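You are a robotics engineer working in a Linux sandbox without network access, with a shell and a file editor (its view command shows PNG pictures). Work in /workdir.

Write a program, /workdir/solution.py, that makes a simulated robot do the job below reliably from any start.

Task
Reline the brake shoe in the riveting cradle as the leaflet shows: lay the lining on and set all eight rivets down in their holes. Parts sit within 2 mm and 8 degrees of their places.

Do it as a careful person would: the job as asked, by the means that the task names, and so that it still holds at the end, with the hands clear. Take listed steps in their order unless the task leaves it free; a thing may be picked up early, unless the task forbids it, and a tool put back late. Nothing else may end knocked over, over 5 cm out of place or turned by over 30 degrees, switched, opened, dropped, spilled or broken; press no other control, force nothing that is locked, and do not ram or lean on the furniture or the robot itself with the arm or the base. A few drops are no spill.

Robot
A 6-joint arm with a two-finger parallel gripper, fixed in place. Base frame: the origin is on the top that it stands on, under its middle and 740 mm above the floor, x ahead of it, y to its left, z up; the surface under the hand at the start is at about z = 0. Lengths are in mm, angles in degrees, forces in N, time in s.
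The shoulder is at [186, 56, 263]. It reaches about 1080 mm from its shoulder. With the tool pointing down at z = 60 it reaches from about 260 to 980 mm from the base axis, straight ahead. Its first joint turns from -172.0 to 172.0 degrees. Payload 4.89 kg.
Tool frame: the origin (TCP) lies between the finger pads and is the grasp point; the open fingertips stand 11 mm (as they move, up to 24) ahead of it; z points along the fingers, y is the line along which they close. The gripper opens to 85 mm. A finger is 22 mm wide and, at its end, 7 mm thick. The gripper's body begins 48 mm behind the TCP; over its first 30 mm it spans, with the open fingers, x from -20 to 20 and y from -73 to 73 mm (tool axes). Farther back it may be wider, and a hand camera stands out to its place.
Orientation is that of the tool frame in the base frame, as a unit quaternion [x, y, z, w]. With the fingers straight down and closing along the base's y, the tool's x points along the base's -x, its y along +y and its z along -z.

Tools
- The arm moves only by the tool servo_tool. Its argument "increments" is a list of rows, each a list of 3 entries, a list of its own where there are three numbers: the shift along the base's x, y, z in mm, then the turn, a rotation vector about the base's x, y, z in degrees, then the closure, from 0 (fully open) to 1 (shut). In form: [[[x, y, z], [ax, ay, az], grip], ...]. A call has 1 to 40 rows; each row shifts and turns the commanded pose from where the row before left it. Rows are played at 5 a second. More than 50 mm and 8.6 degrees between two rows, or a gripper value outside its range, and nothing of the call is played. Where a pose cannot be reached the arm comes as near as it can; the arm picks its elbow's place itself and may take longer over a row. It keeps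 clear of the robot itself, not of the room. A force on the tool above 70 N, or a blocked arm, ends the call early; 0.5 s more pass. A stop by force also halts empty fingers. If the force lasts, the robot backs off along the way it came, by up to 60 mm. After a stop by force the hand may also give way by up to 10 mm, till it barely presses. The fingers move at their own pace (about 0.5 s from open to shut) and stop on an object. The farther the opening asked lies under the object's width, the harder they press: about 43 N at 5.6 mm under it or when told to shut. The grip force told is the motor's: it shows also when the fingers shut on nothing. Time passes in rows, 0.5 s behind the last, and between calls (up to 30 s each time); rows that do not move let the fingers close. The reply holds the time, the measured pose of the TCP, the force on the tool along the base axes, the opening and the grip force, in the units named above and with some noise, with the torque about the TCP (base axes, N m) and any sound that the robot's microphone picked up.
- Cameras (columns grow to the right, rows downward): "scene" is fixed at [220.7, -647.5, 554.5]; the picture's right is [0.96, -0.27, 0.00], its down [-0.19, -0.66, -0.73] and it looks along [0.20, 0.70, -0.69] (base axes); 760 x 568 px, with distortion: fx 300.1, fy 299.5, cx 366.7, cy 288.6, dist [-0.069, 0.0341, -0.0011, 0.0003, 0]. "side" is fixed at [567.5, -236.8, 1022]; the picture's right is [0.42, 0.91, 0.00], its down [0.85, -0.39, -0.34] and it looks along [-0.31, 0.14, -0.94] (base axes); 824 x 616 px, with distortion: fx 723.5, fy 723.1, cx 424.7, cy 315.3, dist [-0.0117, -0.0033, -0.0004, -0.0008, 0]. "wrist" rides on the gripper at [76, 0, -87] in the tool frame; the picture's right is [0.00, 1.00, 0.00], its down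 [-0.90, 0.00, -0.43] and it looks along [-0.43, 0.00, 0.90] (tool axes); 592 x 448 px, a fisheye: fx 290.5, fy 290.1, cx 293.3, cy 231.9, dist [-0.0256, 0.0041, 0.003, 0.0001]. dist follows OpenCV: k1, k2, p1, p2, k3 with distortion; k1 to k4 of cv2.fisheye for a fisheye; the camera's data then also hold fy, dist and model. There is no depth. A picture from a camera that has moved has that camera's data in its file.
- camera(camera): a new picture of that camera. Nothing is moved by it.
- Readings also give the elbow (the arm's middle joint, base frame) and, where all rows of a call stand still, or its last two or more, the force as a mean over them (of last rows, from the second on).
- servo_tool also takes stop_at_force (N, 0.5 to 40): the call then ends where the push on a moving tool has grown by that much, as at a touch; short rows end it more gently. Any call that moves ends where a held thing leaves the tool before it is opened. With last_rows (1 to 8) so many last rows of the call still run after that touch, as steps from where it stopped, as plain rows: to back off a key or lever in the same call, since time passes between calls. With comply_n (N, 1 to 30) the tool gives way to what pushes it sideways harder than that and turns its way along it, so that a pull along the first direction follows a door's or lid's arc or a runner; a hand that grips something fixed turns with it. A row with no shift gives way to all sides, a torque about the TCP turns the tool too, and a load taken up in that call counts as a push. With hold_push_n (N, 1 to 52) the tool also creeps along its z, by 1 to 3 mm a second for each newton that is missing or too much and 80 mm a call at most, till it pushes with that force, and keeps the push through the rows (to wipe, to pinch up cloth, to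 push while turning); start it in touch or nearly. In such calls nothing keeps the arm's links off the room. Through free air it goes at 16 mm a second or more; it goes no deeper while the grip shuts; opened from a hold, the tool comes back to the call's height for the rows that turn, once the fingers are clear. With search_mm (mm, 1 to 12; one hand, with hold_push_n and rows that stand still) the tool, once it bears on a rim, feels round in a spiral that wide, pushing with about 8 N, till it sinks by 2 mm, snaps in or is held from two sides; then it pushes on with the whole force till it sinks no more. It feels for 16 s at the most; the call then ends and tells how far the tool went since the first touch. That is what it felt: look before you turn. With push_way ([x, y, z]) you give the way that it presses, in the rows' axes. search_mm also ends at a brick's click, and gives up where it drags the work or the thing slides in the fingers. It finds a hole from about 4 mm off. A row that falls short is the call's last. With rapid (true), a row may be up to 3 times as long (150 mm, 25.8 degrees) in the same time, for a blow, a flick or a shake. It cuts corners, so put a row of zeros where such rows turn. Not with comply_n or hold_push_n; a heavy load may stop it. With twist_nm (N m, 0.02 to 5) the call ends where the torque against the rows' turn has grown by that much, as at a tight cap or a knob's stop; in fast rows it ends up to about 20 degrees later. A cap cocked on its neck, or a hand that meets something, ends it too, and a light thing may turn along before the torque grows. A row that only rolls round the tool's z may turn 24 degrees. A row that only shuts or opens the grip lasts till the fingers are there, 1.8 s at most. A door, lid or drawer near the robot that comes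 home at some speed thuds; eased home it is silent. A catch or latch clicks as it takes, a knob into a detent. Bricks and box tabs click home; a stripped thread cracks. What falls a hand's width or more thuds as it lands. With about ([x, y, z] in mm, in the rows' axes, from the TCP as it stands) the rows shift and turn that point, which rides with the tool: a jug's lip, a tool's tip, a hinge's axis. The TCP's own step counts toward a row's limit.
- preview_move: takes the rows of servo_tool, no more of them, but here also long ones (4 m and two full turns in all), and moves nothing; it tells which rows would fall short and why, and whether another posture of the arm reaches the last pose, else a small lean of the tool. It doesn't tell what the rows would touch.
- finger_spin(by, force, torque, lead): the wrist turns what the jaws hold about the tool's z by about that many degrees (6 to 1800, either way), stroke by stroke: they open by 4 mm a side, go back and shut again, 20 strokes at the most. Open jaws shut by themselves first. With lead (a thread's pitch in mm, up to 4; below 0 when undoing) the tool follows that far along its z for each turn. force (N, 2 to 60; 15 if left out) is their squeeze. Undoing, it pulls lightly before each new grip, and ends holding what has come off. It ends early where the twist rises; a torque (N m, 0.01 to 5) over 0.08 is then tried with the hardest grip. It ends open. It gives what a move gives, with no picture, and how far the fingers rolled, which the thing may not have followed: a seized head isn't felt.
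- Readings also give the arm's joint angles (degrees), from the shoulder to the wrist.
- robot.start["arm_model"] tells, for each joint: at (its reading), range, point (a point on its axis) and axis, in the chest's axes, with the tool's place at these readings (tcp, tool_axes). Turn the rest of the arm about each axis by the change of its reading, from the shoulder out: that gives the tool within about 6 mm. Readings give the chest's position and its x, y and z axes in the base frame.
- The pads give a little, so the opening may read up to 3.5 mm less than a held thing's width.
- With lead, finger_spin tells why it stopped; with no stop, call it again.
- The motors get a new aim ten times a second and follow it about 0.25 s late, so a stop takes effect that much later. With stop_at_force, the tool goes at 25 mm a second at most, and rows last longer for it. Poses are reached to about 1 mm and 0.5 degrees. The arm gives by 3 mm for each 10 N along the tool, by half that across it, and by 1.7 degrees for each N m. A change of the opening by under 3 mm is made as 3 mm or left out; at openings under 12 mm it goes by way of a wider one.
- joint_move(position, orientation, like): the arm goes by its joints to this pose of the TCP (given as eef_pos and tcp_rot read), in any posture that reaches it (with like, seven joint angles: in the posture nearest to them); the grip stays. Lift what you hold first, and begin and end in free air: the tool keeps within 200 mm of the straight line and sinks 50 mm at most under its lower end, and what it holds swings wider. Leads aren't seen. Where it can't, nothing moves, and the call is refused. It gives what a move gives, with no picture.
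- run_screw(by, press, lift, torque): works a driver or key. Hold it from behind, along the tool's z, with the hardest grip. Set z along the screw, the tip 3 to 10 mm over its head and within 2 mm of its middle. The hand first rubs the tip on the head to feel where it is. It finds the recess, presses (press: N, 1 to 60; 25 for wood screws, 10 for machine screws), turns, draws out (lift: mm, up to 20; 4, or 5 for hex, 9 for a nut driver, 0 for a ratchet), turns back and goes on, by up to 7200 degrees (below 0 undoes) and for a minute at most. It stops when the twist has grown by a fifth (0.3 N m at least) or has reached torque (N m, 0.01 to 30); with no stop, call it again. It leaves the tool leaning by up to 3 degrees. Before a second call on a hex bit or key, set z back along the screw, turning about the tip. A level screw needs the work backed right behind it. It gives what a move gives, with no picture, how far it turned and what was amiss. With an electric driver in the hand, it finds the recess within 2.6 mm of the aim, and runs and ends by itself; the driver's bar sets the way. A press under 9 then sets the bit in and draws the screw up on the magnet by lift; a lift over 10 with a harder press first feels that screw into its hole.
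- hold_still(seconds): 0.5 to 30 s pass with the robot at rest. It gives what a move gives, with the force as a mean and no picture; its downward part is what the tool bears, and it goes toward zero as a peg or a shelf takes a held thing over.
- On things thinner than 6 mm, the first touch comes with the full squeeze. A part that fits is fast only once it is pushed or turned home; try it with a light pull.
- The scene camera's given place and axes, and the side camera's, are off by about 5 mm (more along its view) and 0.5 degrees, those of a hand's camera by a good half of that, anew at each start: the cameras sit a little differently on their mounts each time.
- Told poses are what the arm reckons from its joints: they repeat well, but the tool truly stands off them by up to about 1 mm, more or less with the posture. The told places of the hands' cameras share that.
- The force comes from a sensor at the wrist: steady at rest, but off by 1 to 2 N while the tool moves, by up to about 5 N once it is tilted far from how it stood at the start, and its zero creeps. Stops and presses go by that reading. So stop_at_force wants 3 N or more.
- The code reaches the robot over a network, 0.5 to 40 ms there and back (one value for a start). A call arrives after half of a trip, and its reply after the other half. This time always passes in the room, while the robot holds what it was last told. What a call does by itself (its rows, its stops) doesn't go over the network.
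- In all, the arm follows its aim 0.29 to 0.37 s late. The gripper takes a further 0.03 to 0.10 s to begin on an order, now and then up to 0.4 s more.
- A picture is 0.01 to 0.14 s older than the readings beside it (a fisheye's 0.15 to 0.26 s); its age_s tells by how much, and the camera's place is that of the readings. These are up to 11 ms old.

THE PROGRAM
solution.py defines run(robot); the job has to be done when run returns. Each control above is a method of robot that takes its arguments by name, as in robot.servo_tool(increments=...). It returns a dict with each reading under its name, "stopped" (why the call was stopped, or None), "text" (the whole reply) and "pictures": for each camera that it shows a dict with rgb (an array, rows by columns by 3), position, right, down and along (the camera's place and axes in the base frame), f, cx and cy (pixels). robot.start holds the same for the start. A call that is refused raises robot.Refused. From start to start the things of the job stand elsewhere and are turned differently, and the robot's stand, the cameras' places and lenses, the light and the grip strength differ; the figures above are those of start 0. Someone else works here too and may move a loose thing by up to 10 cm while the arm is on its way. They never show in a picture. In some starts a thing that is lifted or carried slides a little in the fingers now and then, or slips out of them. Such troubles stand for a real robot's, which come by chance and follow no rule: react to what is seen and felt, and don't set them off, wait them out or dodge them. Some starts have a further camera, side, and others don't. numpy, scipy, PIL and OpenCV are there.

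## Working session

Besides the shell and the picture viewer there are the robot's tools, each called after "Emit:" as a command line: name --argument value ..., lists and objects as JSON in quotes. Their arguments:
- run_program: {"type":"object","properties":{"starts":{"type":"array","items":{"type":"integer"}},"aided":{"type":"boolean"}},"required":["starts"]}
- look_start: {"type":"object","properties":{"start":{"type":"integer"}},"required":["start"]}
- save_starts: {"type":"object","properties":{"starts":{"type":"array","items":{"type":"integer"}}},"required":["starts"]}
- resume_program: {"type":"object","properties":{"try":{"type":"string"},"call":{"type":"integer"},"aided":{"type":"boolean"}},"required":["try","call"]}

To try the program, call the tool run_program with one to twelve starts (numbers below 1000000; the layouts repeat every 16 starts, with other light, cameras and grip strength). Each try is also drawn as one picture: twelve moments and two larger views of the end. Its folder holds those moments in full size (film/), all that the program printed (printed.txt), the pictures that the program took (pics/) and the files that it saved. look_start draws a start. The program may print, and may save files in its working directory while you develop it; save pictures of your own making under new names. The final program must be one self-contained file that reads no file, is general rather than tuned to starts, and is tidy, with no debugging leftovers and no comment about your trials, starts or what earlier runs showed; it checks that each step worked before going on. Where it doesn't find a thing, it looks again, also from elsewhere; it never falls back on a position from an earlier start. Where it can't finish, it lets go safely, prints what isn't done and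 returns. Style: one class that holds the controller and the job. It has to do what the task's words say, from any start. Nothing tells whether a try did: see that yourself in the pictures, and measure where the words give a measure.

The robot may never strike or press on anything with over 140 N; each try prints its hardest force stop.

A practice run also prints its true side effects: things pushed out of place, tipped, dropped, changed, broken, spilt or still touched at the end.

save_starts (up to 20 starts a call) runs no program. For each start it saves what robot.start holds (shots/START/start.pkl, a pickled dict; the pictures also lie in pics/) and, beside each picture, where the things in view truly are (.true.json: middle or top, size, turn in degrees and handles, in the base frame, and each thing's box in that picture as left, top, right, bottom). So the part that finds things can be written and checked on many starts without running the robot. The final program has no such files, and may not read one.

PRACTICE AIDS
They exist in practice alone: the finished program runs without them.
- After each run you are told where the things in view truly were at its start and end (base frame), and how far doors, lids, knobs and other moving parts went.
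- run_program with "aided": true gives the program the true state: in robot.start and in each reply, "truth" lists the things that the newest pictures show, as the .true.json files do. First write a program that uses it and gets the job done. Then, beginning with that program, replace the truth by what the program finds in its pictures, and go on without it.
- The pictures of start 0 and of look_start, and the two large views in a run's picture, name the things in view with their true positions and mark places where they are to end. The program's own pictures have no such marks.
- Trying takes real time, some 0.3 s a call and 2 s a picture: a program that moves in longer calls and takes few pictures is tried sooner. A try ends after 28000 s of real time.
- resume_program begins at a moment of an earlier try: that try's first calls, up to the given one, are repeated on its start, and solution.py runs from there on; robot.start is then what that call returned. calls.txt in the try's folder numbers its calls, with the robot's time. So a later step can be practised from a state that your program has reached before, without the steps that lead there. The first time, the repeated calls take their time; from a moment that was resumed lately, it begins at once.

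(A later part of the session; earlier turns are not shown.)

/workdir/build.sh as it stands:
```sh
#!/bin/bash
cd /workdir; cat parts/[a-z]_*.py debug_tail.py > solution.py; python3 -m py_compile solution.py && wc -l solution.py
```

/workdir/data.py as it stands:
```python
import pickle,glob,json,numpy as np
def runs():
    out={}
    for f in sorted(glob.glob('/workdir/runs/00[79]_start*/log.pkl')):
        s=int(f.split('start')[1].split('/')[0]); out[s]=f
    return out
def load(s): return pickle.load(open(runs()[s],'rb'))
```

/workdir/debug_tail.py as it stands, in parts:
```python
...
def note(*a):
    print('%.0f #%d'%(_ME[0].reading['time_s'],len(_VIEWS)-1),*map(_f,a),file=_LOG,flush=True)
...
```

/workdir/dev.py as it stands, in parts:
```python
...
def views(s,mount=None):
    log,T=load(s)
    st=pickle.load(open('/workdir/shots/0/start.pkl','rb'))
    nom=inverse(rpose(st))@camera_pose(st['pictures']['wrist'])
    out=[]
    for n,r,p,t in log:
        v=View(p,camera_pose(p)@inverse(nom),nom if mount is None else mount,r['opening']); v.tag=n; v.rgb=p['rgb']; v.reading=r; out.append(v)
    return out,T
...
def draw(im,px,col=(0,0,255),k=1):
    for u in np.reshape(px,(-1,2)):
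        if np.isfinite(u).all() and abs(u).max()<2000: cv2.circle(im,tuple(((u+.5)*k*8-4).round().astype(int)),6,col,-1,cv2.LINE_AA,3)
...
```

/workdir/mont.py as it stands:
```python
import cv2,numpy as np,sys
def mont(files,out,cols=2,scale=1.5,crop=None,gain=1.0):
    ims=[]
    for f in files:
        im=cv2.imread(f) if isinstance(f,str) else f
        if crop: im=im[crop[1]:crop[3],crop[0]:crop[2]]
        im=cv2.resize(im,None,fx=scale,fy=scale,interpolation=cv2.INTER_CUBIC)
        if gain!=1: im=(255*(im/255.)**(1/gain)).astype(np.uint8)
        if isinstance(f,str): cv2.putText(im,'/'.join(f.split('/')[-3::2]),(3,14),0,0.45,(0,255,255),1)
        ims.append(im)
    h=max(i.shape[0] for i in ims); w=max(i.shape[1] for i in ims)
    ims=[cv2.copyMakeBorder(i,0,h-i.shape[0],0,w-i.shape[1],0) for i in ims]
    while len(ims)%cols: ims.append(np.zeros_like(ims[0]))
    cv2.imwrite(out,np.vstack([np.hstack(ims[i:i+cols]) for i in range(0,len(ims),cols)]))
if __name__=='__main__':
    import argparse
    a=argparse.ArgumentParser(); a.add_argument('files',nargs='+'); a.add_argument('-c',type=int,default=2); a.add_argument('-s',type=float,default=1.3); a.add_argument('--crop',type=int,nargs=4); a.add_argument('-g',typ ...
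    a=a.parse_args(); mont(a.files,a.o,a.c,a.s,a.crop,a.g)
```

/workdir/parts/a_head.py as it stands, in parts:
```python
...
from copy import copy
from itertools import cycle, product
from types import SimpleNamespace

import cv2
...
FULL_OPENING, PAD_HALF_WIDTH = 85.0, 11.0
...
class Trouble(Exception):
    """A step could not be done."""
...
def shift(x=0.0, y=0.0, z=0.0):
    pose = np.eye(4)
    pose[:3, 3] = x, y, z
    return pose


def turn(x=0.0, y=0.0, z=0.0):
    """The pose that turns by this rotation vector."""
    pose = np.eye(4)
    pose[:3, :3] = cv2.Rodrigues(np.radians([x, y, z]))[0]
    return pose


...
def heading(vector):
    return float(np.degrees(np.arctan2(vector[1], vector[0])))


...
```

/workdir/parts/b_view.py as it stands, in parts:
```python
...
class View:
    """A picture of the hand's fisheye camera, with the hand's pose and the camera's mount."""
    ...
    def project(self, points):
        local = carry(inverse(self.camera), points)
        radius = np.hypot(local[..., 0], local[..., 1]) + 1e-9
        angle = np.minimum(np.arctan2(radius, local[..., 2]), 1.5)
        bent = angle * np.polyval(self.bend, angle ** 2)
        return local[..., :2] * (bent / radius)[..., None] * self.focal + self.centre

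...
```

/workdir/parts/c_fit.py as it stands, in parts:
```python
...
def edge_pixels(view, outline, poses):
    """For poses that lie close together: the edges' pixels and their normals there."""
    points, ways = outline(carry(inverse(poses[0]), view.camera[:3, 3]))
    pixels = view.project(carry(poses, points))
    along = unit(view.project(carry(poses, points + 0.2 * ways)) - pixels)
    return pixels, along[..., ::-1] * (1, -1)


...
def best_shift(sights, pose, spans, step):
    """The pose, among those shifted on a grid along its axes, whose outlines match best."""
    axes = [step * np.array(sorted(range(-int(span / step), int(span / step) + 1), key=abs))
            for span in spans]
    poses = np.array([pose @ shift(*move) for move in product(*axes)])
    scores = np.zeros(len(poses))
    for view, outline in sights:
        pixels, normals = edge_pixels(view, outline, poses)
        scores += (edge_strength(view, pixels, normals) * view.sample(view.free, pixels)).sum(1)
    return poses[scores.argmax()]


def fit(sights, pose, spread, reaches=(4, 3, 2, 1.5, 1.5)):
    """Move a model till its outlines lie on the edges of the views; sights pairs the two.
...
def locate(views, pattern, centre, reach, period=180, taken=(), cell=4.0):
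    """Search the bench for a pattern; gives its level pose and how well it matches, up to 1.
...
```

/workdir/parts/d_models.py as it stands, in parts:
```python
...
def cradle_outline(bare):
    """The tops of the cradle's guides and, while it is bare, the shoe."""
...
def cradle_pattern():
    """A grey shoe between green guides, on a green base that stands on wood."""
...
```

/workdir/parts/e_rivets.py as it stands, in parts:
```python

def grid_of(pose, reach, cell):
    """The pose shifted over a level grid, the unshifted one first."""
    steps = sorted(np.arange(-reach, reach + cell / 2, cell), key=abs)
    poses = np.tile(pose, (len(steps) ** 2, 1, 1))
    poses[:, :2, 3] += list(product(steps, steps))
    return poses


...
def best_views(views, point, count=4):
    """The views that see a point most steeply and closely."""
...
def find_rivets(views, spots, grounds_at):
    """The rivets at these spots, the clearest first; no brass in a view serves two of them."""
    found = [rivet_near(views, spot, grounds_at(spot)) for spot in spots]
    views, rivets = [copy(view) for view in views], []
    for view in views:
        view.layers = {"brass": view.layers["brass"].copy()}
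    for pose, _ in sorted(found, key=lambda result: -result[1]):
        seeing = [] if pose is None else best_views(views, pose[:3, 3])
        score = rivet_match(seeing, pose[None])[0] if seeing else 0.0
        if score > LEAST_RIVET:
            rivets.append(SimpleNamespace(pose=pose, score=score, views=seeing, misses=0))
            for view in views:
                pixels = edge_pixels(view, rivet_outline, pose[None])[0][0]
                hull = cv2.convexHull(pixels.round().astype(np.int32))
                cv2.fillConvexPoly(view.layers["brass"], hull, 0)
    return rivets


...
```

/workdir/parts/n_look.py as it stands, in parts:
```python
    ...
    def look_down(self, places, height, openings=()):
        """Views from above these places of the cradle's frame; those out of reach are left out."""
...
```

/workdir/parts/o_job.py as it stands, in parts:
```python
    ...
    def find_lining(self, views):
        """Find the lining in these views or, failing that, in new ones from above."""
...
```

```bash
cd /workdir && cat parts/n_look.py parts/o_job.py debug_tail.py
```

```text
    # ------------------------------------------------------------ looking

    def look(self):
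        picture = self.robot.camera(camera="wrist")["pictures"]["wrist"]
        hand = camera_pose(picture) @ inverse(self.told_mount)
        return View(picture, hand, self.mount, self.reading["opening"])

    def look_at(self, target, eyes, yaw=None):
        """A view of the target from one of these places, the earlier ones preferred."""
        outward = unit((target - SHOULDER) * (1, 1, 0))
        places = [(rank + out / 15 + up / 15, eye + out * outward + up * UP)
                  for rank, eye in enumerate(eyes) for out, up in ((0, 0), (40, 0), (80, 30))]
        turns = [hand_pose((0, 0, 0), spin + (yaw or 0), lean)
                 for spin in range(0, 360, 20) for lean in (0, 12, 24, -12, -24)]
        poses, costs = [], []
        for (cost, eye), pose in product(places, turns):
            sight = unit(target - eye) @ pose[:3, :3]
            aside = np.degrees(np.arccos(np.clip(sight @ BEST_SIGHT, -1, 1)))
            if aside < 22:
                poses.append(shift(*eye - pose[:3, :3] @ self.mount[:3, 3]) @ pose)
                askew = 0 if yaw is None else abs(wrap(heading(-pose[:3, 0]) - yaw)) / 5
                costs.append(cost + aside / 8 + askew)
        poses = np.array(poses)
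        costs = np.where(self.room(poses, self.bulk()) > 15, costs, np.inf)
        self.travel(poses[:, None], costs + self.effort(poses[:, None]))
        return self.look()

    def look_down(self, places, height, openings=()):
        """Views from above these places of the cradle's frame; those out of reach are left out."""
        views, yaw = [], heading(self.cradle[:3, 1])
        for index, (along, across) in enumerate(places):
            eye = carry(self.cradle, (along, across, height - SHOE_CROWN))
            target = carry(self.cradle, (along, across + height / 8, -SHOE_CROWN))
            if openings:
                self.opening = openings[index]
            with suppress(Trouble):
                views.append(self.look_at(target, [eye], yaw))
        return views

    def look_around(self, point, distance, count=2):
        """Views of a point from well-separated directions."""
        views = []
        for _ in range(count):
            ways = [(turn(z=spin) @ turn(y=slant))[:3, 2]
                    for slant in (20, 35) for spin in range(0, 360, 60)] + [UP]
            ways = [way for way in ways if all(
                way @ unit(view.camera[:3, 3] - point) < 0.88 for view in views)]
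            ways.sort(key=lambda way: -way @ unit(carry(self.aim, self.mount[:3, 3]) - point))
            with suppress(Trouble):
                views.append(self.look_at(point, [point + distance * way for way in ways]))
        return views

    def calibrate(self, views):
        """Find how the camera sits on the hand from where the views show the finger pads."""
        sights = []
        for view in map(copy, views):
            view.hand, view.free = np.eye(4), view.lens
            sights.append((view, pad_outline(view.opening)))
        error = best_shift(sights[-3:], np.eye(4), (9, 9, 9), 1.0)
        error, support = fit(sights, error, (3, 3, 3, 0.2, 0.2, 0.2))
        note("pads", support, error[:3, 3])
        if support < 0.4:
            raise Trouble("the finger pads are not made out")
        self.mount = inverse(error) @ self.mount
        for view in views:
            view.remount(self.mount)

    def find_cradle(self):
        """Look from high up, from one side after another, till the cradle shows."""
        views = []
        for bearing in (0, 35, -35, 70, -70):
            pose = turn(z=bearing) @ hand_pose((400, 0, 380), 0)
            with suppress(Trouble):
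                self.travel([[pose]], [0.0])
                views.append(self.look())
                cradle, match = locate(views, cradle_pattern(), np.array([250.0, 0.0]), 520)
                note("cradle", match)
                if match > 0.7:
                    if cradle[:2, 1] @ (cradle[:2, 3] - SHOULDER[:2]) < 0:
                        cradle = cradle @ turn(z=180)
                    self.cradle = cradle @ shift(z=SHOE_CROWN)
                    return views
        raise Trouble("the cradle is not found")

    def map_bench(self, views):
        """Place the cradle, the leaflet and the boards."""
        outline = cradle_outline(not self.lining_laid)
        sights = [(view, outline) for view in best_views(views, self.cradle[:3, 3], 3)]
        self.cradle = fit(sights, best_shift(sights, self.cradle, (10, 10, 0), 1.0),
                          (3, 3, 1, 0, 0, 3))[0]
        centre = self.cradle[:3, 3]
        leaflet, match = locate(views, leaflet_pattern(), centre, 350, 360)
        note("leaflet", match)
        if match < 0.6:
            raise Trouble("the leaflet is not found")
        self.leaflet, self.boards = leaflet, []
        for half, bushes in ((RIVET_BOARD_HALF, BUSHES), (LINING_BOARD_HALF, ())):
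            board, match = locate(views, board_pattern(half, bushes), centre, 420,
                                  360 if bushes else 180, [known[0] for known in self.boards])
            outline = rigid_outline(rectangle(*half, BOARD_TOP))
            board, support = fit([(view, outline) for view in best_views(views, board[:3, 3], 3)],
                                 board, (4, 4, 0, 0, 0, 3), (6, 4, 3, 2))
            note("board", match, support, board[:2, 3])
            if match > 0.6:
                self.boards.append((board, half, bushes))

    def grounds_at(self, point):
        """The heights of what a rivet can rest on near this place."""
        tops = [(board, half, BOARD_TOP) for board, half, _ in self.boards]
        tops.append((self.cradle, CRADLE_BASE[:2], CRADLE_BASE[2]))
        for pose, half, top in tops:
            beyond = (np.abs(carry(inverse(pose), point)[:2]) - half).max()
            if beyond < 10:
                return [top] if beyond < -10 else [0.0, top]
        return [0.0]

    def note_rivets(self, views, centre, reach):
        """Replace what is known of the loose rivets in a square by what the views show there."""
        def inside(point):
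            return np.abs(point[:2] - centre[:2]).max() < reach and best_views(views, point)

        def on_bench(point):
            along, across, _ = carry(inverse(self.leaflet), point)
            in_cradle = np.abs(carry(inverse(self.cradle), point)[:2]) < (108, 33)
            return across < (-3 if abs(along) < LEAFLET_HALF[0] else 190) and not in_cradle.all()
        spots = list(filter(on_bench, brass_spots(views, centre, reach)))
        found = find_rivets(views, spots, self.grounds_at)
        for old, new in product(self.rivets, found):
            if np.linalg.norm(old.pose[:3, 3] - new.pose[:3, 3]) < 5:
                new.misses = old.misses
        self.rivets = [rivet for rivet in self.rivets if not inside(rivet.pose[:3, 3])] + found
        note("rivets", [(round(r.score, 2), r.pose[:3, 3].round().tolist(), round(r.pose[2, 2], 1))
                        for r in found])

    def survey_rivets(self):
        """Search the bench for loose rivets; each further search looks from other places."""
        self.opening = FULL_OPENING
        self.surveys += 1
        near, far = ((-85, 10), (20, -110), (-130, 60))[self.surveys % 3 - 1]
        alongs = np.array([-290, -150, -30, 90, 200, 300, 400]) - 35 * ((self.surveys - 1) % 3)
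        views = self.look_down(list(zip(alongs, cycle((near, far)))), 290)
        if len(views) < 3:
            raise Trouble("the bench cannot be looked over")
        self.map_bench(views)
        self.rivets = []
        self.note_rivets(views, self.cradle[:3, 3], 540)

    # ------------------------------------------------------------ the lining

    def fit_lining(self, views, guess, spans=(10, 8, 12)):
        sights = [(view, lining_outline()) for view in views]
        lining = fit(sights, best_shift(sights, guess, spans, 2.0), (3, 3, 3, 2, 3, 3))
        note("lining", lining[1], lining[0][:3, 3])
        return lining

    def find_lining(self, views):
        """Find the lining in these views or, failing that, in new ones from above."""
        for places in ((), ((-270, 0), (0, -40), (270, 0)), ((-400, -90), (-150, 40), (150, -90))):
            views = self.look_down(places, 330) if places else views
            if not views:
                continue
            guess, match = locate(views, lining_pattern(), self.cradle[:3, 3], 480)
            guess = guess @ shift(z=LINING_RISE + BOARD_TOP / 2)
            note("lining pattern", match)
            lining, support = self.fit_lining(best_views(views, guess[:3, 3], 2) or views, guess)
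            if support > 0.45:
                self.lining = lining
                return
        raise Trouble("the lining is not found")

    def lining_ways(self, place, held, rise):
        """For each end leading: the hand's poses above and at a place of the held lining."""
        poses = [place @ turn(z=spin) @ inverse(held) for spin in (0, 180)]
        return np.array([[shift(z=rise) @ pose, pose] for pose in poses])

    def pick_lining(self):
        """Take the lining by its crown, after a last look from above it. Give how it is held."""
        self.opening = LINING_OPENING
        bed = self.cradle @ shift(z=LINING_THICK)
        holds, ways, costs = [], [], []
        for held in map(lining_hold, (0, 8, -8)):
            picks = self.lining_ways(self.lining, held, 75)
            holds += [held, held]
            ways += list(picks)
            costs += list(self.effort(picks) + self.effort(self.lining_ways(bed, held, 35)).min())
        choice = self.travel(ways, costs)
        held, view = holds[choice], self.look()
        lining, support = self.fit_lining([view], ways[choice][1] @ held, (6, 6, 6))
        if support < 0.5:
            self.lining = None
            raise Trouble("the lining is no longer where it was")
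        self.lining, grasp = lining, lining @ inverse(held)
        self.line(shift(z=30) @ grasp)
        if self.line(grasp, 5, stop_at_force=10):
            raise Trouble("the fingers met something on the way to the lining")
        if abs(self.grip(0.0) - 2 * LINING_HALF_WIDTH) > 5:
            raise Trouble("the lining is not between the fingers")
        self.lining = None
        self.load = np.array([[*carry(held @ on_arch(LINING_RADIUS, angle, side), (0, 0, -6)), 10]
                              for angle in range(-30, 31, 6) for side in (-20, 20)])
        self.line(shift(z=35) @ self.aim, 10)
        return held

    def lay_lining(self, held):
        """Lower the lining between the cradle's guides till the shoe bears it."""
        bed = self.cradle @ shift(z=LINING_THICK)
        ways = self.lining_ways(bed, held, 35)
        choice = self.travel(ways, self.effort(ways))
        view = self.look()
        lining, support = self.fit_lining([view], view.hand @ held, (14, 0, 8))
        if support < 0.4:
            raise Trouble("the lining is not seen in the hand")
        held = inverse(view.hand) @ lining
        goal = self.lining_ways(bed, held, 0)[choice][1]
        self.line(shift(z=22) @ goal)
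        self.line(shift(z=-4) @ goal, 3, stop_at_force=12)
        note("laid at", self.pose()[:3, 3] - goal[:3, 3], self.reading["force"])
        self.lining = self.pose() @ held
        self.let_go(LINING_OPENING, UP)

    def check_lining(self):
        """Tell whether the lining lies on the shoe, measured against the cradle's guides."""
        crown = self.cradle[:3, 3]
        views = [self.look_at(crown, [carry(self.cradle, (along, 20, 190))]) for along in (-50, 50)]
        self.cradle = fit([(view, cradle_outline(False)) for view in views], self.cradle,
                          (1, 1, 0.5, 0, 0, 0.5))[0]
        bed = self.cradle @ shift(z=LINING_THICK)
        lining, support = self.fit_lining(views, bed)
        move, spin = difference(bed, lining)
        note("lining off", move, spin)
        self.lining = lining if support > 0.45 else None
        return support > 0.45 and np.linalg.norm(move) < 1.8 and np.linalg.norm(spin) < 1.5

    # ------------------------------------------------------------ the rivets

    def hole(self, index):
        return self.lining @ on_arch(LINING_RADIUS, *HOLES[index])

    def setting_ways(self, index, held):
        """For each turn about a hole: the hand's poses before and in it, and their costs."""
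        goals = np.array([self.hole(index) @ turn(z=spin) @ shift(z=RIVET_LENGTH - SET_DEPTH)
                          @ inverse(held) for spin in range(0, 360, 15)])
        axis = self.hole(index)[:3, 2]
        room = self.room(goals, hand_spheres(RELEASE_OPENING))
        spare = np.minimum(room - 1.0, 1.5)
        ways = np.array([[shift(*axis * (SET_DEPTH + 16)) @ goal, shift(*-axis * more) @ goal]
                         for goal, more in zip(goals, spare)])
        return ways, np.where(spare > -4, self.effort(ways) - 4 * spare, np.inf)

    def picking_ways(self, rivet, held):
        """For each turn about a rivet: the hand's poses before, at and after the grasp."""
        axis = rivet.pose[:3, 2]
        level = turn(z=heading(axis)) @ turn(y=np.degrees(np.arccos(np.clip(axis[2], -1, 1))))
        grasps = np.array([shift(*rivet.pose[:3, 3]) @ level @ turn(z=spin) @ inverse(held)
                           for spin in range(0, 360, 10)])
        ways = np.array([[grasp @ shift(z=-55), grasp, shift(z=40) @ grasp] for grasp in grasps])
        passing = np.stack([grasps, grasps @ shift(z=-12), grasps @ shift(z=-30)], 1)
        room = self.room(passing, hand_spheres(PICK_OPENING)).min(1)
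        costs = self.effort(ways) + np.maximum(7 - room, 0) ** 2 / 3
        return ways, np.where((room > 0.5) & (lean_of(grasps) < 42), costs, np.inf)

    def choose_rivet(self, index):
        """The clearest standing rivet first; one that lies is easier to set in an outer hole."""
        def trouble(rivet):
            lying = abs(rivet.pose[2, 2]) < 0.7
            return (rivet.misses + max(0.65 - rivet.score, 0) * 3 + (rivet.pose[2, 2] < -0.7)
                    + (lying if index < 4 else -0.2 * lying)
                    + np.linalg.norm(rivet.pose[:2, 3] - self.aim[:2, 3]) / 5000)
        return min(self.rivets, key=trouble)

    def pick_rivet(self, rivet, index):
        """Take a rivet by its head so that it can be set in this hole. Give how it is held."""
        self.opening = PICK_OPENING
        self.rivets.remove(rivet)
        tilt = np.degrees(np.arccos(np.clip(rivet.pose[2, 2], -1, 1)))
        tilts = (0, 10, -10, 20, -20, 28, 35) if tilt < 40 else tilt + np.array([-4, 0, 6])
        holds, ways, costs = [], [], []
        for held in map(rivet_hold, tilts):
            picks, pick_costs = self.picking_ways(rivet, held)
            holds += [held] * len(picks)
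            ways += list(picks)
            costs += list(pick_costs + self.setting_ways(index, held)[1].min())
        self.rivets.append(rivet)
        rivet.misses += 1
        choice = self.travel(ways, costs)
        held, view = holds[choice], self.look()
        expected = ways[choice][1] @ held
        pose = settle_rivet([view], expected)
        match, moved = rivet_match([view], pose[None])[0], difference(expected, pose)
        note("pick", expected[:3, 3], "match", match, *moved, "cost", costs[choice],
             "lean", lean_of(ways[choice][1]))
        if match < 0.45 or np.linalg.norm(moved[0]) > 4:
            views = [view] + self.look_around(expected[:3, 3], 190)
            self.note_rivets(views, expected[:3, 3], 120)
            raise Trouble("a rivet is not as it was seen")
        grasp = pose @ inverse(held)
        self.line(grasp @ shift(z=-16))
        if self.line(grasp, 4, stop_at_force=8):
            raise Trouble("the fingers met something on the way to a rivet")
        self.rivets.remove(rivet)
        if abs(self.grip(0.0) - 2 * HEAD_RADIUS) > 3:
            raise Trouble("the rivet's head is not between the fingers")
        self.load = np.array([[*carry(held, (0, 0, -17)), 6]])
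        self.line(shift(z=40) @ self.aim, 8)
        return held

    def set_rivet(self, index, held):
        """Put the held rivet's shank into a hole as far as the fingers allow, and let it drop home."""
        for _ in range(3):
            ways, costs = self.setting_ways(index, held)
            choice = self.travel(ways, costs)
            view = self.look()
            seen, match = held_rivet(view, held)
            lining, support = fit([(view, lining_outline())], self.lining, (1, 1, 1, 0.2, 0.2, 0.2))
            move, spin = difference(held, seen)
            note("held", match, move, spin, "lining", support, lining[:3, 3] - self.lining[:3, 3],
                 "cost", costs[choice], "lean", lean_of(ways[choice][1]))
            if match < 0.3:
                raise Trouble("the rivet is not seen in the hand")
            target, held = ways[choice][1] @ held, seen
            if np.linalg.norm(move) < 2 and np.linalg.norm(spin) < 8:
                break
        if support > 0.4:
            target = lining @ inverse(self.lining) @ target
        goal, axis = target @ inverse(held), target[:3, 2]
        self.line(shift(*axis * (SET_DEPTH + 5)) @ goal)
        touched = self.line(goal, 3, stop_at_force=8)
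        depth = -carry(inverse(self.hole(index)) @ self.pose() @ held, (0, 0, -RIVET_LENGTH))[2]
        note("set", index, touched, "depth", depth, self.reading["force"], self.reading["opening"])
        self.let_go(RELEASE_OPENING, axis)

    def check_rivet(self, index):
        """Tell whether a rivet's head is down on its seat in this hole."""
        hole = self.hole(index)
        eyes = [carry(hole @ turn(z=spin) @ turn(y=24), (0, 0, 175)) for spin in range(0, 360, 45)]
        eyes.sort(key=lambda eye: np.linalg.norm(eye - carry(self.aim, self.mount[:3, 3])))
        view = self.look_at(hole[:3, 3], eyes)
        lining = fit([(view, lining_outline())], self.lining, (1, 1, 1, 0.2, 0.2, 0.2))[0]
        height, match = rivet_in_hole([view], lining @ on_arch(LINING_RADIUS, *HOLES[index]))
        note("seat", index, height, match)
        return match > 0.35 and height < 2

    # ------------------------------------------------------------ the whole job

    def let_go(self, opening, way):
        self.grip(opening)
        self.load = np.zeros((0, 4))
        self.line(shift(*way * 32) @ self.aim, 8)

    def run(self):
        self.line(shift(z=max(385 - self.aim[2, 3], 0)) @ self.aim, 40)
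        views = self.find_cradle()
        views += self.look_down(((270, -20), (0, -20), (-250, -20)), 400, (60, 35, 20))
        self.calibrate(views)
        self.map_bench(views)
        self.find_lining(views)
        self.lay_lining(self.pick_lining())
        self.lining_laid = self.check_lining()
        self.survey_rivets()
        for index in range(8):
            for _ in range(3):
                try:
                    self.set_rivet(index, self.pick_rivet(self.choose_rivet(index), index))
                    self.seated[index] = self.check_rivet(index)
                    break
                except Trouble as trouble:
                    print("TROUBLE", trouble)
                    self.let_go(PICK_OPENING, UP)
        self.travel([[perch(self.aim, 300, 350)]], [0.0])
        print("seated", self.seated)


def run(robot):
    Reliner(robot).run()


import pickle as _pickle, time as _time, traceback as _tb
_LOG=open('notes.txt','w'); _VIEWS=[]; _ME=[]
def _f(x):
    if isinstance(x,np.ndarray): return '['+' '.join('%.1f'%v for v in x.ravel())+']'
    if isinstance(x,(float,np.floating)): return '%.2f'%x
    if isinstance(x,(list,tuple)): return '('+' '.join(_f(v) for v in x)+')'
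    return str(x)
def note(*a):
    print('%.0f #%d'%(_ME[0].reading['time_s'],len(_VIEWS)-1),*map(_f,a),file=_LOG,flush=True)
_look=Reliner.look
def _look2(self):
    pic=self.robot.camera(camera='wrist'); picture=pic['pictures']['wrist']
    hand=camera_pose(picture)@inverse(self.told_mount)
    _VIEWS.append((picture,hand,self.reading['opening'],self.reading['time_s'],pic.get('truth')))
    return View(picture,hand,self.mount,self.reading['opening'])
Reliner.look=_look2
_play=Reliner.play
def _play2(self,*a,**k):
    try: return _play(self,*a,**k)
    finally:
        if self.reading['stopped']: note('stopped:',self.reading['stopped'][:150],'| open',self.reading['opening'],'at',self.reading['eef_pos'])
Reliner.play=_play2
_tinit=Trouble.__init__
def _tinit2(self,*a): _tinit(self,*a); note('TROUBLE',*a)
Trouble.__init__=_tinit2
def run(robot):
    me=Reliner(robot); _ME.append(me)
    try: me.run()
    except Exception: note(_tb.format_exc()); print(_tb.format_exc()[-600:])
    finally:
        note('cpu',_time.process_time())
        _pickle.dump((_VIEWS,me.mount,me.cradle,me.lining,me.leaflet,me.boards),open('views.pkl','wb'))
```

```bash
cd /workdir && ./build.sh
```

```text
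1315 solution.py
```

Emit:
run_program --starts '[16]'

```text
start 16: the program ran to its end; ended at 59 s after 54 calls; force stops 0; side effects: none; picture: runs/010_start16/film.png
truly, at the start (base frame, mm): new brake lining middle [286.0, 213.0, 32.0], turned -98.0 degrees; brass rivet middle [225.0, -30.0, 10.0], turned -107.0 degrees; brass rivet middle [396.0, -188.0, 10.0], turned 53.0 degrees; brass rivet middle [281.0, -229.0, 22.0], turned -98.0 degrees; brass rivet middle [348.0, -305.0, 22.0], turned -90.0 degrees; brass rivet middle [167.0, -301.0, 10.0], turned -59.0 degrees; brass rivet middle [348.0, -351.0, 22.0], turned -90.0 degrees; brass rivet middle [252.0, -377.0, 22.0], turned -80.0 degrees; brass rivet middle [427.0, -420.0, 22.0], turned 135.0 degrees; relining leaflet middle [571.0, -56.0, 133.0], turned -92.0 degrees; riveting cradle middle [310.0, -75.0, 49.0], turned -90.0 degrees; rivet board middle [343.0, -328.0, 10.0], turned -90.0 degrees
truly, at the end (base frame, mm): new brake lining middle [306.0, -75.0, 98.0], turned 92.0 degrees; brass rivet middle [225.0, -30.0, 10.0], turned -107.0 degrees; brass rivet middle [396.0, -188.0, 10.0], turned 53.0 degrees; brass rivet middle [281.0, -229.0, 22.0], turned -98.0 degrees; brass rivet middle [348.0, -305.0, 22.0], turned -90.0 degrees; brass rivet middle [167.0, -301.0, 10.0], turned -59.0 degrees; brass rivet middle [348.0, -351.0, 22.0], turned -90.0 degrees; brass rivet middle [252.0, -377.0, 22.0], turned -80.0 degrees; brass rivet middle [427.0, -420.0, 22.0], turned 135.0 degrees; rivet board middle [343.0, -328.0, 10.0], turned -90.0 degrees; riveting cradle middle [310.0, -75.0, 49.0], turned -90.0 degrees
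Traceback (most recent call last):
  File "solution.py", line 1311, in run
    try: me.run()
         ~~~~~~^^
  File "solution.py", line 1270, in run
    self.set_rivet(index, self.pick_rivet(self.choose_rivet(index), index))
                          ~~~~~~~~~~~~~~~^^^^^^^^^^^^^^^^^^^^^^^^^^^^^^^^^
  File "solution.py", line 1181, in pick_rivet
    self.rivets.remove(rivet)
    ~~~~~~~~~~~~~~~~~~^^^^^^^
ValueError: The truth value of an array with more than one element is ambiguous. Use a.any() or a.all()
```

```bash
cd /workdir && cat runs/010_start16/notes.txt; cat runs/010_start16/calls.txt | cut -c1-150; ls runs/010_start16 runs/010_start16/*/ | head -60
```

```text
3 #0 cradle 0.90
12 #3 pads 0.95 [-4.0 -0.6 1.7]
12 #3 leaflet 1.00
12 #3 board 0.90 0.94 [342.9 -327.1]
12 #3 board 1.00 0.99 [305.5 210.1]
12 #3 lining pattern 0.99
12 #3 lining 0.94 [286.0 212.9 52.2]
17 #4 lining 0.94 [286.4 213.3 52.2]
30 #5 lining 0.97 [305.9 -74.0 140.2]
34 #5 stopped: stopped in row 7: the force on the tool changed by as much as was asked; the commanded pose now lies on the row's line, as far along as the tool got | open 56.10 at (306.70 -79.00 134.30)
34 #5 laid at [-0.4 -0.6 10.1] (-0.30 -0.50 -2.40)
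41 #7 lining 0.96 [305.1 -76.5 118.4]
41 #7 lining off [-0.9 -1.5 9.6] [4.7 -0.9 -0.0]
59 #14 leaflet 1.00
59 #14 board 0.94 0.84 [342.9 -327.8]
59 #14 board 1.00 0.93 [305.8 209.9]
59 #14 rivets ((0.91 (167.00 -301.00 21.00) 1.00) (0.88 (225.00 -30.00 21.00) 1.00) (0.87 (427.00 -420.00 33.00) 1.00) (0.86 (252.00 -378.00 33.00) 1.00) (0.84 (281.00 -230.00 33.00) 1.00) (0.79 (396.00 -188.00 21.00) 1.00) (0.77 (347.00 -305.00 33.00) 1.00) (0.77 (348.00 -351.00 33.00) 1.00))
59 #14 Traceback (most recent call last):
  File "solution.py", line 1311, in run
    try: me.run()
         ~~~~~~^^
  File "solution.py", line 1270, in run
    self.set_rivet(index, self.pick_rivet(self.choose_rivet(index), index))
                          ~~~~~~~~~~~~~~~^^^^^^^^^^^^^^^^^^^^^^^^^^^^^^^^^
  File "solution.py", line 1181, in pick_rivet
    self.rivets.remove(rivet)
    ~~~~~~~~~~~~~~~~~~^^^^^^^
ValueError: The truth value of an array with more than one element is ambiguous. Use a.any() or a.all()

59 #14 cpu 7.06
1 1.2 s servo_tool
2 1.3 s preview_move
3 3.3 s servo_tool
4 3.4 s camera
5 3.7 s preview_move
6 6.9 s servo_tool
7 6.9 s camera
8 7.1 s preview_move
9 9.7 s servo_tool
10 9.7 s camera
11 9.9 s preview_move
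12 12.5 s servo_tool
13 12.5 s camera
14 14.1 s preview_move
15 17.4 s servo_tool
16 17.4 s camera
17 19.1 s servo_tool
18 21.1 s servo_tool
19 22.8 s servo_tool
20 24.4 s servo_tool
21 24.6 s preview_move
22 30.4 s servo_tool
23 30.4 s camera
24 31.5 s servo_tool
25 33.5 s servo_tool
26 35.4 s servo_tool
27 37.0 s servo_tool
28 37.1 s preview_move
29 38.5 s servo_tool
30 38.5 s camera
31 38.7 s preview_move
32 40.9 s servo_tool
33 41.0 s camera
34 41.3 s preview_move
35 46.1 s servo_tool
36 46.2 s camera
37 46.3 s preview_move
38 48.4 s servo_tool
39 48.4 s camera
40 48.6 s preview_move
41 50.6 s servo_tool
42 50.6 s camera
43 50.8 s preview_move
44 52.8 s servo_tool
45 52.9 s camera
46 53.0 s preview_move
47 54.9 s servo_tool
48 54.9 s camera
49 55.1 s preview_move
50 56.9 s servo_tool
51 56.9 s camera
52 57.1 s preview_move
53 58.9 s servo_tool
54 59.0 s camera
runs/010_start16:
calls.txt
film
film.png
notes.txt
pics
printed.txt
solution.py
views.pkl

runs/010_start16/film/:
00_0s.png
01_7s.png
02_12s.png
03_19s.png
04_24s.png
05_30s.png
06_30s.png
07_37s.png
08_46s.png
09_53s.png
10_59s.png
11_59s.png

runs/010_start16/pics/:
000_scene.json
000_scene.png
000_side.json
000_side.png
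000_wrist.json
000_wrist.png
004_wrist.json
004_wrist.png
008_wrist.json
008_wrist.png
011_wrist.json
011_wrist.png
015_wrist.json
015_wrist.png
018_wrist.json
018_wrist.png
028_wrist.json
028_wrist.png
036_wrist.json
036_wrist.png
039_wrist.json
039_wrist.png
043_wrist.json
043_wrist.png
046_wrist.json
046_wrist.png
049_wrist.json
049_wrist.png
053_wrist.json
053_wrist.png
056_wrist.json
056_wrist.png
059_wrist.json
059_wrist.png
063_wrist.json
```

View /workdir/runs/010_start16/film.png

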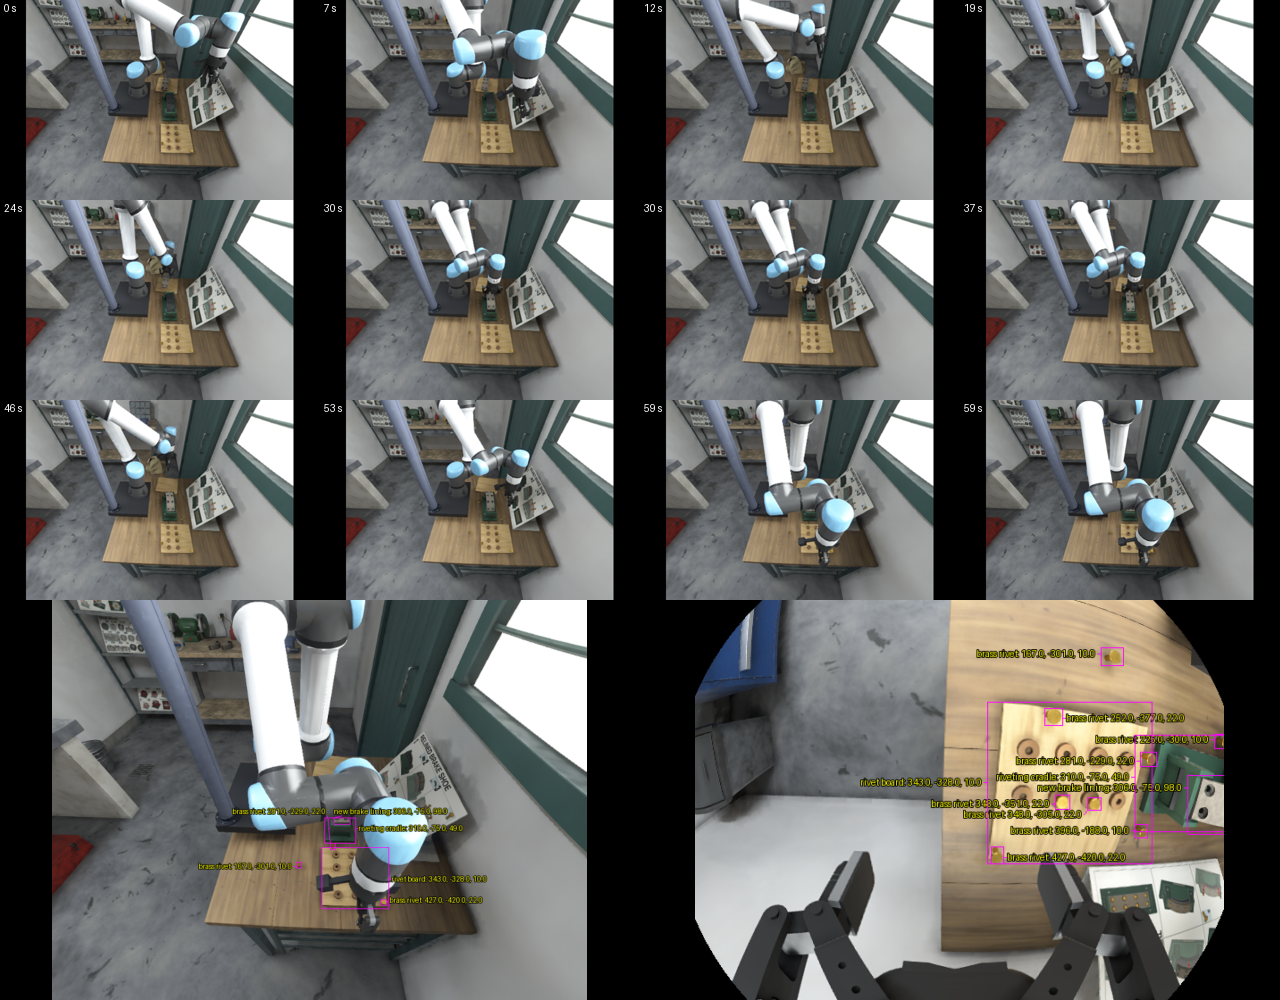

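```bash
cd /workdir && cat dev.py && cat > rv.py <<'EOF'
"""helpers to inspect a run's views"""
import pickle,glob,sys,numpy as np,cv2
from dev import *
def load(run):
    d=sorted(glob.glob('/workdir/runs/%03d_*'%run if isinstance(run,int) else '/workdir/runs/'+run))
    d=d[0]
    V,mount,cradle,lining,leaflet,boards=pickle.load(open(d+'/views.pkl','rb'))
    vs=[]
    for p,h,o,t,tr in V:
        v=View(p,h,mount,o); v.rgb=p['rgb']; v.t=t; v.truth=tr; vs.append(v)
    return vs,dict(mount=mount,cradle=cradle,lining=lining,leaflet=leaflet,boards=boards)
EOF
python3 - <<'EOF'
from rv import *
vs,k=load(10)
np.set_printoptions(precision=2,suppress=True)
print(k['cradle'])
EOF
```

```text
import glob,pickle,sys
LENS_RADIUS=305
for f in sorted(glob.glob('/workdir/parts/[a-l]_*.py')): exec(compile(open(f).read(),f,'exec'))
from data import runs,load
from mont import mont
np.set_printoptions(precision=2,suppress=True,linewidth=170)
def rpose(r):
    P=shift(*r['eef_pos']); P[:3,:3]=Rotation.from_quat(r['tcp_rot']).as_matrix(); return P
_c={}
def views(s,mount=None):
    log,T=load(s)
    st=pickle.load(open('/workdir/shots/0/start.pkl','rb'))
    nom=inverse(rpose(st))@camera_pose(st['pictures']['wrist'])
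    out=[]
    for n,r,p,t in log:
        v=View(p,camera_pose(p)@inverse(nom),nom if mount is None else mount,r['opening']); v.tag=n; v.rgb=p['rgb']; v.reading=r; out.append(v)
    return out,T
def get(T,n): return [t for t in T if n in t['name']]
def tpose(t,z=0): return shift(*t['centre'][:2],z)@turn(z=t['yaw'])
def draw(im,px,col=(0,0,255),k=1):
    for u in np.reshape(px,(-1,2)):
        if np.isfinite(u).all() and abs(u).max()<2000: cv2.circle(im,tuple(((u+.5)*k*8-4).round().astype(int)),6,col,-1,cv2.LINE_AA,3)
def big(v,k=1): return cv2.resize(v.rgb[...,::-1],None,fx=k,fy=k,interpolation=cv2.INTER_CUBIC)
[[  0.04   1.     0.   307.07]
 [ -1.     0.04   0.   -75.28]
 [  0.     0.     1.    97.72]
 [  0.     0.     0.     1.  ]]
```

```bash
cd /workdir && mkdir -p v && python3 - <<'EOF'
from rv import *
vs,k=load(10)
true=shift(310,-75,98)@turn(z=-90)
ims=[]
for i in (0,1,2,3,5,6):
    v=vs[i]; K=4
    c=v.project(true[:3,3]).round().astype(int)
    im=big(v,K)
    draw(im,edge_pixels(v,cradle_outline(True),true[None])[0][0],(0,0,255),K)
    r=70 if i<4 else 140
    x0,y0=max(c[0]-r*3//2,0),max(c[1]-r,0)
    im=im[y0*K:(y0+2*r)*K,x0*K:(x0+3*r)*K]
    ims.append(cv2.resize(im,(660,440),interpolation=cv2.INTER_AREA))
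cv2.imwrite('v/a.png',np.vstack([np.hstack(ims[i:i+2]) for i in (0,2,4)]))
g,m=locate(vs[:1],cradle_pattern(),np.array([250.,0]),520); print(g,m)
g,m=locate(vs[:4],cradle_pattern(),np.array([250.,0]),520); print(g,m)
EOF
```

```text
[[ -0.05  -1.     0.   310.  ]
 [  1.    -0.05   0.   -72.  ]
 [  0.     0.     1.     0.  ]
 [  0.     0.     0.     1.  ]] 0.9086214303970337
[[  0.  -1.   0. 310.]
 [  1.   0.   0. -76.]
 [  0.   0.   1.   0.]
 [  0.   0.   0.   1.]] 1.0
```

View /workdir/v/a.png

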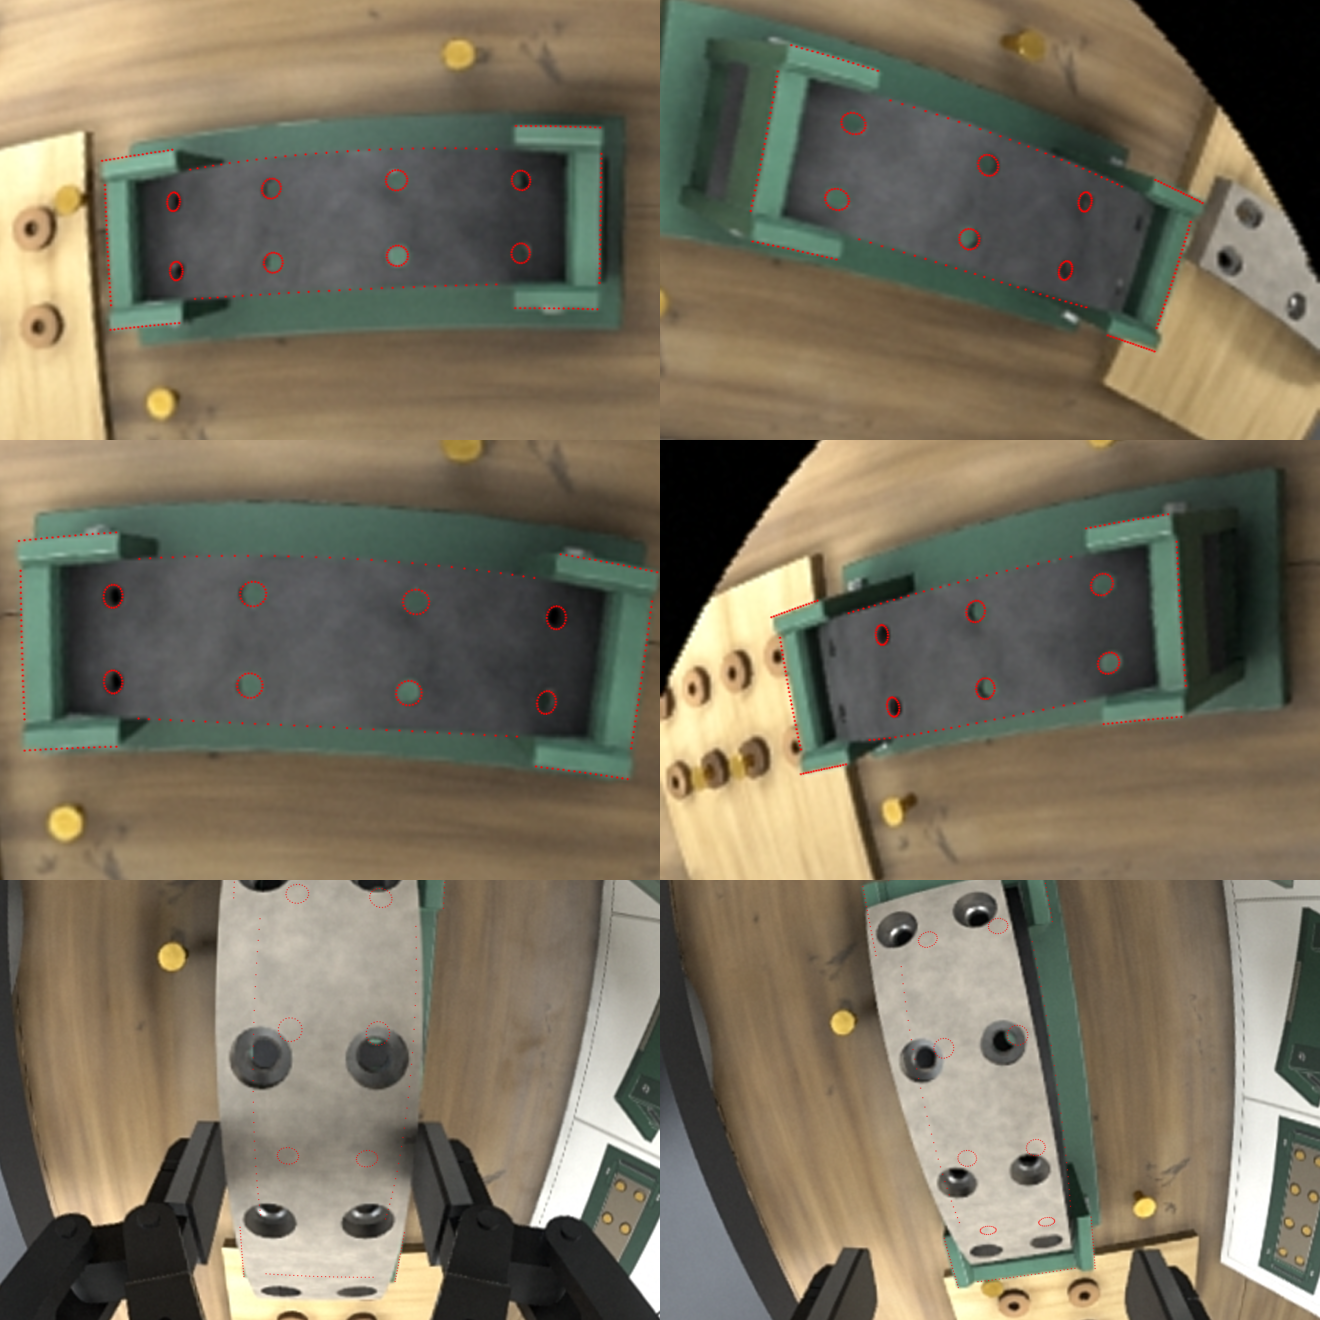

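```bash
cd /workdir && python3 - <<'EOF'
import re
def sub(f,a,b,n=1):
    s=open(f).read(); assert s.count(a)>=1,(f,a); open(f,'w').write(s.replace(a,b) if n==0 else s.replace(a,b,n))
sub('parts/c_fit.py','''    """The pose, among those shifted on a grid along its axes, whose outlines match best."""
''','''    """The pose whose outlines match best, on a grid of shifts along its axes and turns about z."""
''')
sub('parts/c_fit.py','''    poses = np.array([pose @ shift(*move) for move in product(*axes)])
''','''    turns = [turn(z=yaw) for yaw in axes[3]]
    poses = np.array([pose @ shift(*move) @ spin for move in product(*axes[:3]) for spin in turns])
''')
sub('parts/n_look.py','(9, 9, 9), 1.0)','(9, 9, 9, 0), 1.0)')
sub('parts/n_look.py','''    def map_bench(self, views):
        """Place the cradle, the leaflet and the boards."""
        outline = cradle_outline(not self.lining_laid)
        sights = [(view, outline) for view in best_views(views, self.cradle[:3, 3], 3)]
        self.cradle = fit(sights, best_shift(sights, self.cradle, (10, 10, 0), 1.0),
                          (3, 3, 1, 0, 0, 3))[0]
        centre''','''    def fit_cradle(self, views, span):
        """Place the cradle anew, taking it to be off by so many mm at most."""
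        sights = [(view, cradle_outline(not self.lining_laid)) for view in views]
        guess = best_shift(sights, self.cradle, (span, span, 0, span / 2), 1.5)
        cradle, support = fit(sights, guess, (2, 2, 1, 0, 0, 1))
        note("cradle fit", support, cradle[:3, 3], heading(cradle[:3, 0]))
        if support < 0.4:
            raise Trouble("the cradle is not made out")
        self.cradle = cradle

    def map_bench(self, views):
        """Place the leaflet and the boards."""
        centre''')
sub('parts/o_job.py','spans=(10, 8, 12)','spans=(10, 8, 12, 2)')
sub('parts/o_job.py','(6, 6, 6))','(6, 6, 6, 2))')
sub('parts/o_job.py','(14, 0, 8))','(14, 0, 8, 0))')
sub('parts/o_job.py','''        self.map_bench(views)
        self.find_lining(views)
''','''        self.fit_cradle(best_views(views, self.cradle[:3, 3], 3), 12)
        self.map_bench(views)
        self.find_lining(views)
        self.opening = FULL_OPENING
        self.fit_cradle(self.look_down([(0, -20)], 290), 3)
''')
sub('parts/e_rivets.py','''def grid_of(''','''@dataclass(eq=False)
class Rivet:
    """A loose rivet: its pose, how clearly it was seen and how often it was tried for."""
    pose: np.ndarray
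    score: float
    misses: int = 0


def grid_of(''')
sub('parts/e_rivets.py','SimpleNamespace(pose=pose, score=score, views=seeing, misses=0)','Rivet(pose, score)')
sub('parts/a_head.py','from types import SimpleNamespace\n','')
sub('parts/a_head.py','from itertools','from dataclasses import dataclass\nfrom itertools')
EOF
./build.sh; python3 - <<'EOF'
from rv import *
import time
vs,k=load(10)
g,m=locate(vs[:1],cradle_pattern(),np.array([250.,0]),520); g=g@turn(z=180)@shift(z=98)
sights=[(v,cradle_outline(True)) for v in best_views(vs[:4],g[:3,3],3)]
t=time.time(); b=best_shift(sights,g,(12,12,0,6),1.5); print(time.time()-t); print(fit(sights,b,(2,2,1,0,0,1)))
EOF
```

```text
1333 solution.py
0.6858842372894287
(array([[  0.  ,   1.  ,   0.  , 310.09],
       [ -1.  ,   0.  ,   0.  , -74.85],
       [  0.  ,   0.  ,   1.  ,  97.37],
       [  0.  ,   0.  ,   0.  ,   1.  ]]), 0.7706956267356873)
```

Emit:
run_program --starts '[16]'

```text
start 16: the program ran to its end; ended at 236 s after 189 calls; force stops 0; side effects: none; picture: runs/011_start16/film.png
truly, at the start (base frame, mm): new brake lining middle [286.0, 213.0, 32.0], turned -98.0 degrees; brass rivet middle [225.0, -30.0, 10.0], turned -107.0 degrees; brass rivet middle [396.0, -188.0, 10.0], turned 53.0 degrees; brass rivet middle [281.0, -229.0, 22.0], turned -98.0 degrees; brass rivet middle [348.0, -305.0, 22.0], turned -90.0 degrees; brass rivet middle [167.0, -301.0, 10.0], turned -59.0 degrees; brass rivet middle [348.0, -351.0, 22.0], turned -90.0 degrees; brass rivet middle [252.0, -377.0, 22.0], turned -80.0 degrees; brass rivet middle [427.0, -420.0, 22.0], turned 135.0 degrees; relining leaflet middle [571.0, -56.0, 133.0], turned -92.0 degrees; riveting cradle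 middle [310.0, -75.0, 49.0], turned -90.0 degrees; rivet board middle [343.0, -328.0, 10.0], turned -90.0 degrees
truly, at the end (base frame, mm): new brake lining middle [311.0, -75.0, 89.0], turned 90.0 degrees; brass rivet middle [225.0, -30.0, 10.0], turned -107.0 degrees; brass rivet middle [326.0, -49.0, 92.0], turned 56.0 degrees; brass rivet middle [282.0, -217.0, 6.0], turned -129.0 degrees; brass rivet middle [295.0, -100.0, 92.0], turned -140.0 degrees; brass rivet middle [326.0, -100.0, 92.0], turned -55.0 degrees; brass rivet middle [295.0, -49.0, 92.0], turned -101.0 degrees; brass rivet middle [276.0, -396.0, 22.0], turned -79.0 degrees; brass rivet middle [294.0, 9.0, 88.0], turned -154.0 degrees; relining leaflet middle [571.0, -56.0, 133.0], turned -92.0 degrees; riveting cradle middle [310.0, -75.0, 49.0], turned -90.0 degrees; lining board middle [306.0, 210.0, 6.0], turned -98.0 degrees
TROUBLE the rivet's head is not between the fingers
TROUBLE the arm finds no free way
TROUBLE the arm fell short of its aim
TROUBLE the arm finds no free way
TROUBLE the arm finds no free way
TROUBLE the arm finds no free way
TROUBLE the arm finds no free way
TROUBLE the arm finds no free way
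TROUBLE the arm finds no free way
TROUBLE the arm finds no free way
TROUBLE the arm finds no free way
TROUBLE the arm finds no free way
seated [np.True_, np.False_, np.True_, np.False_, np.True_, False, False, False]
```

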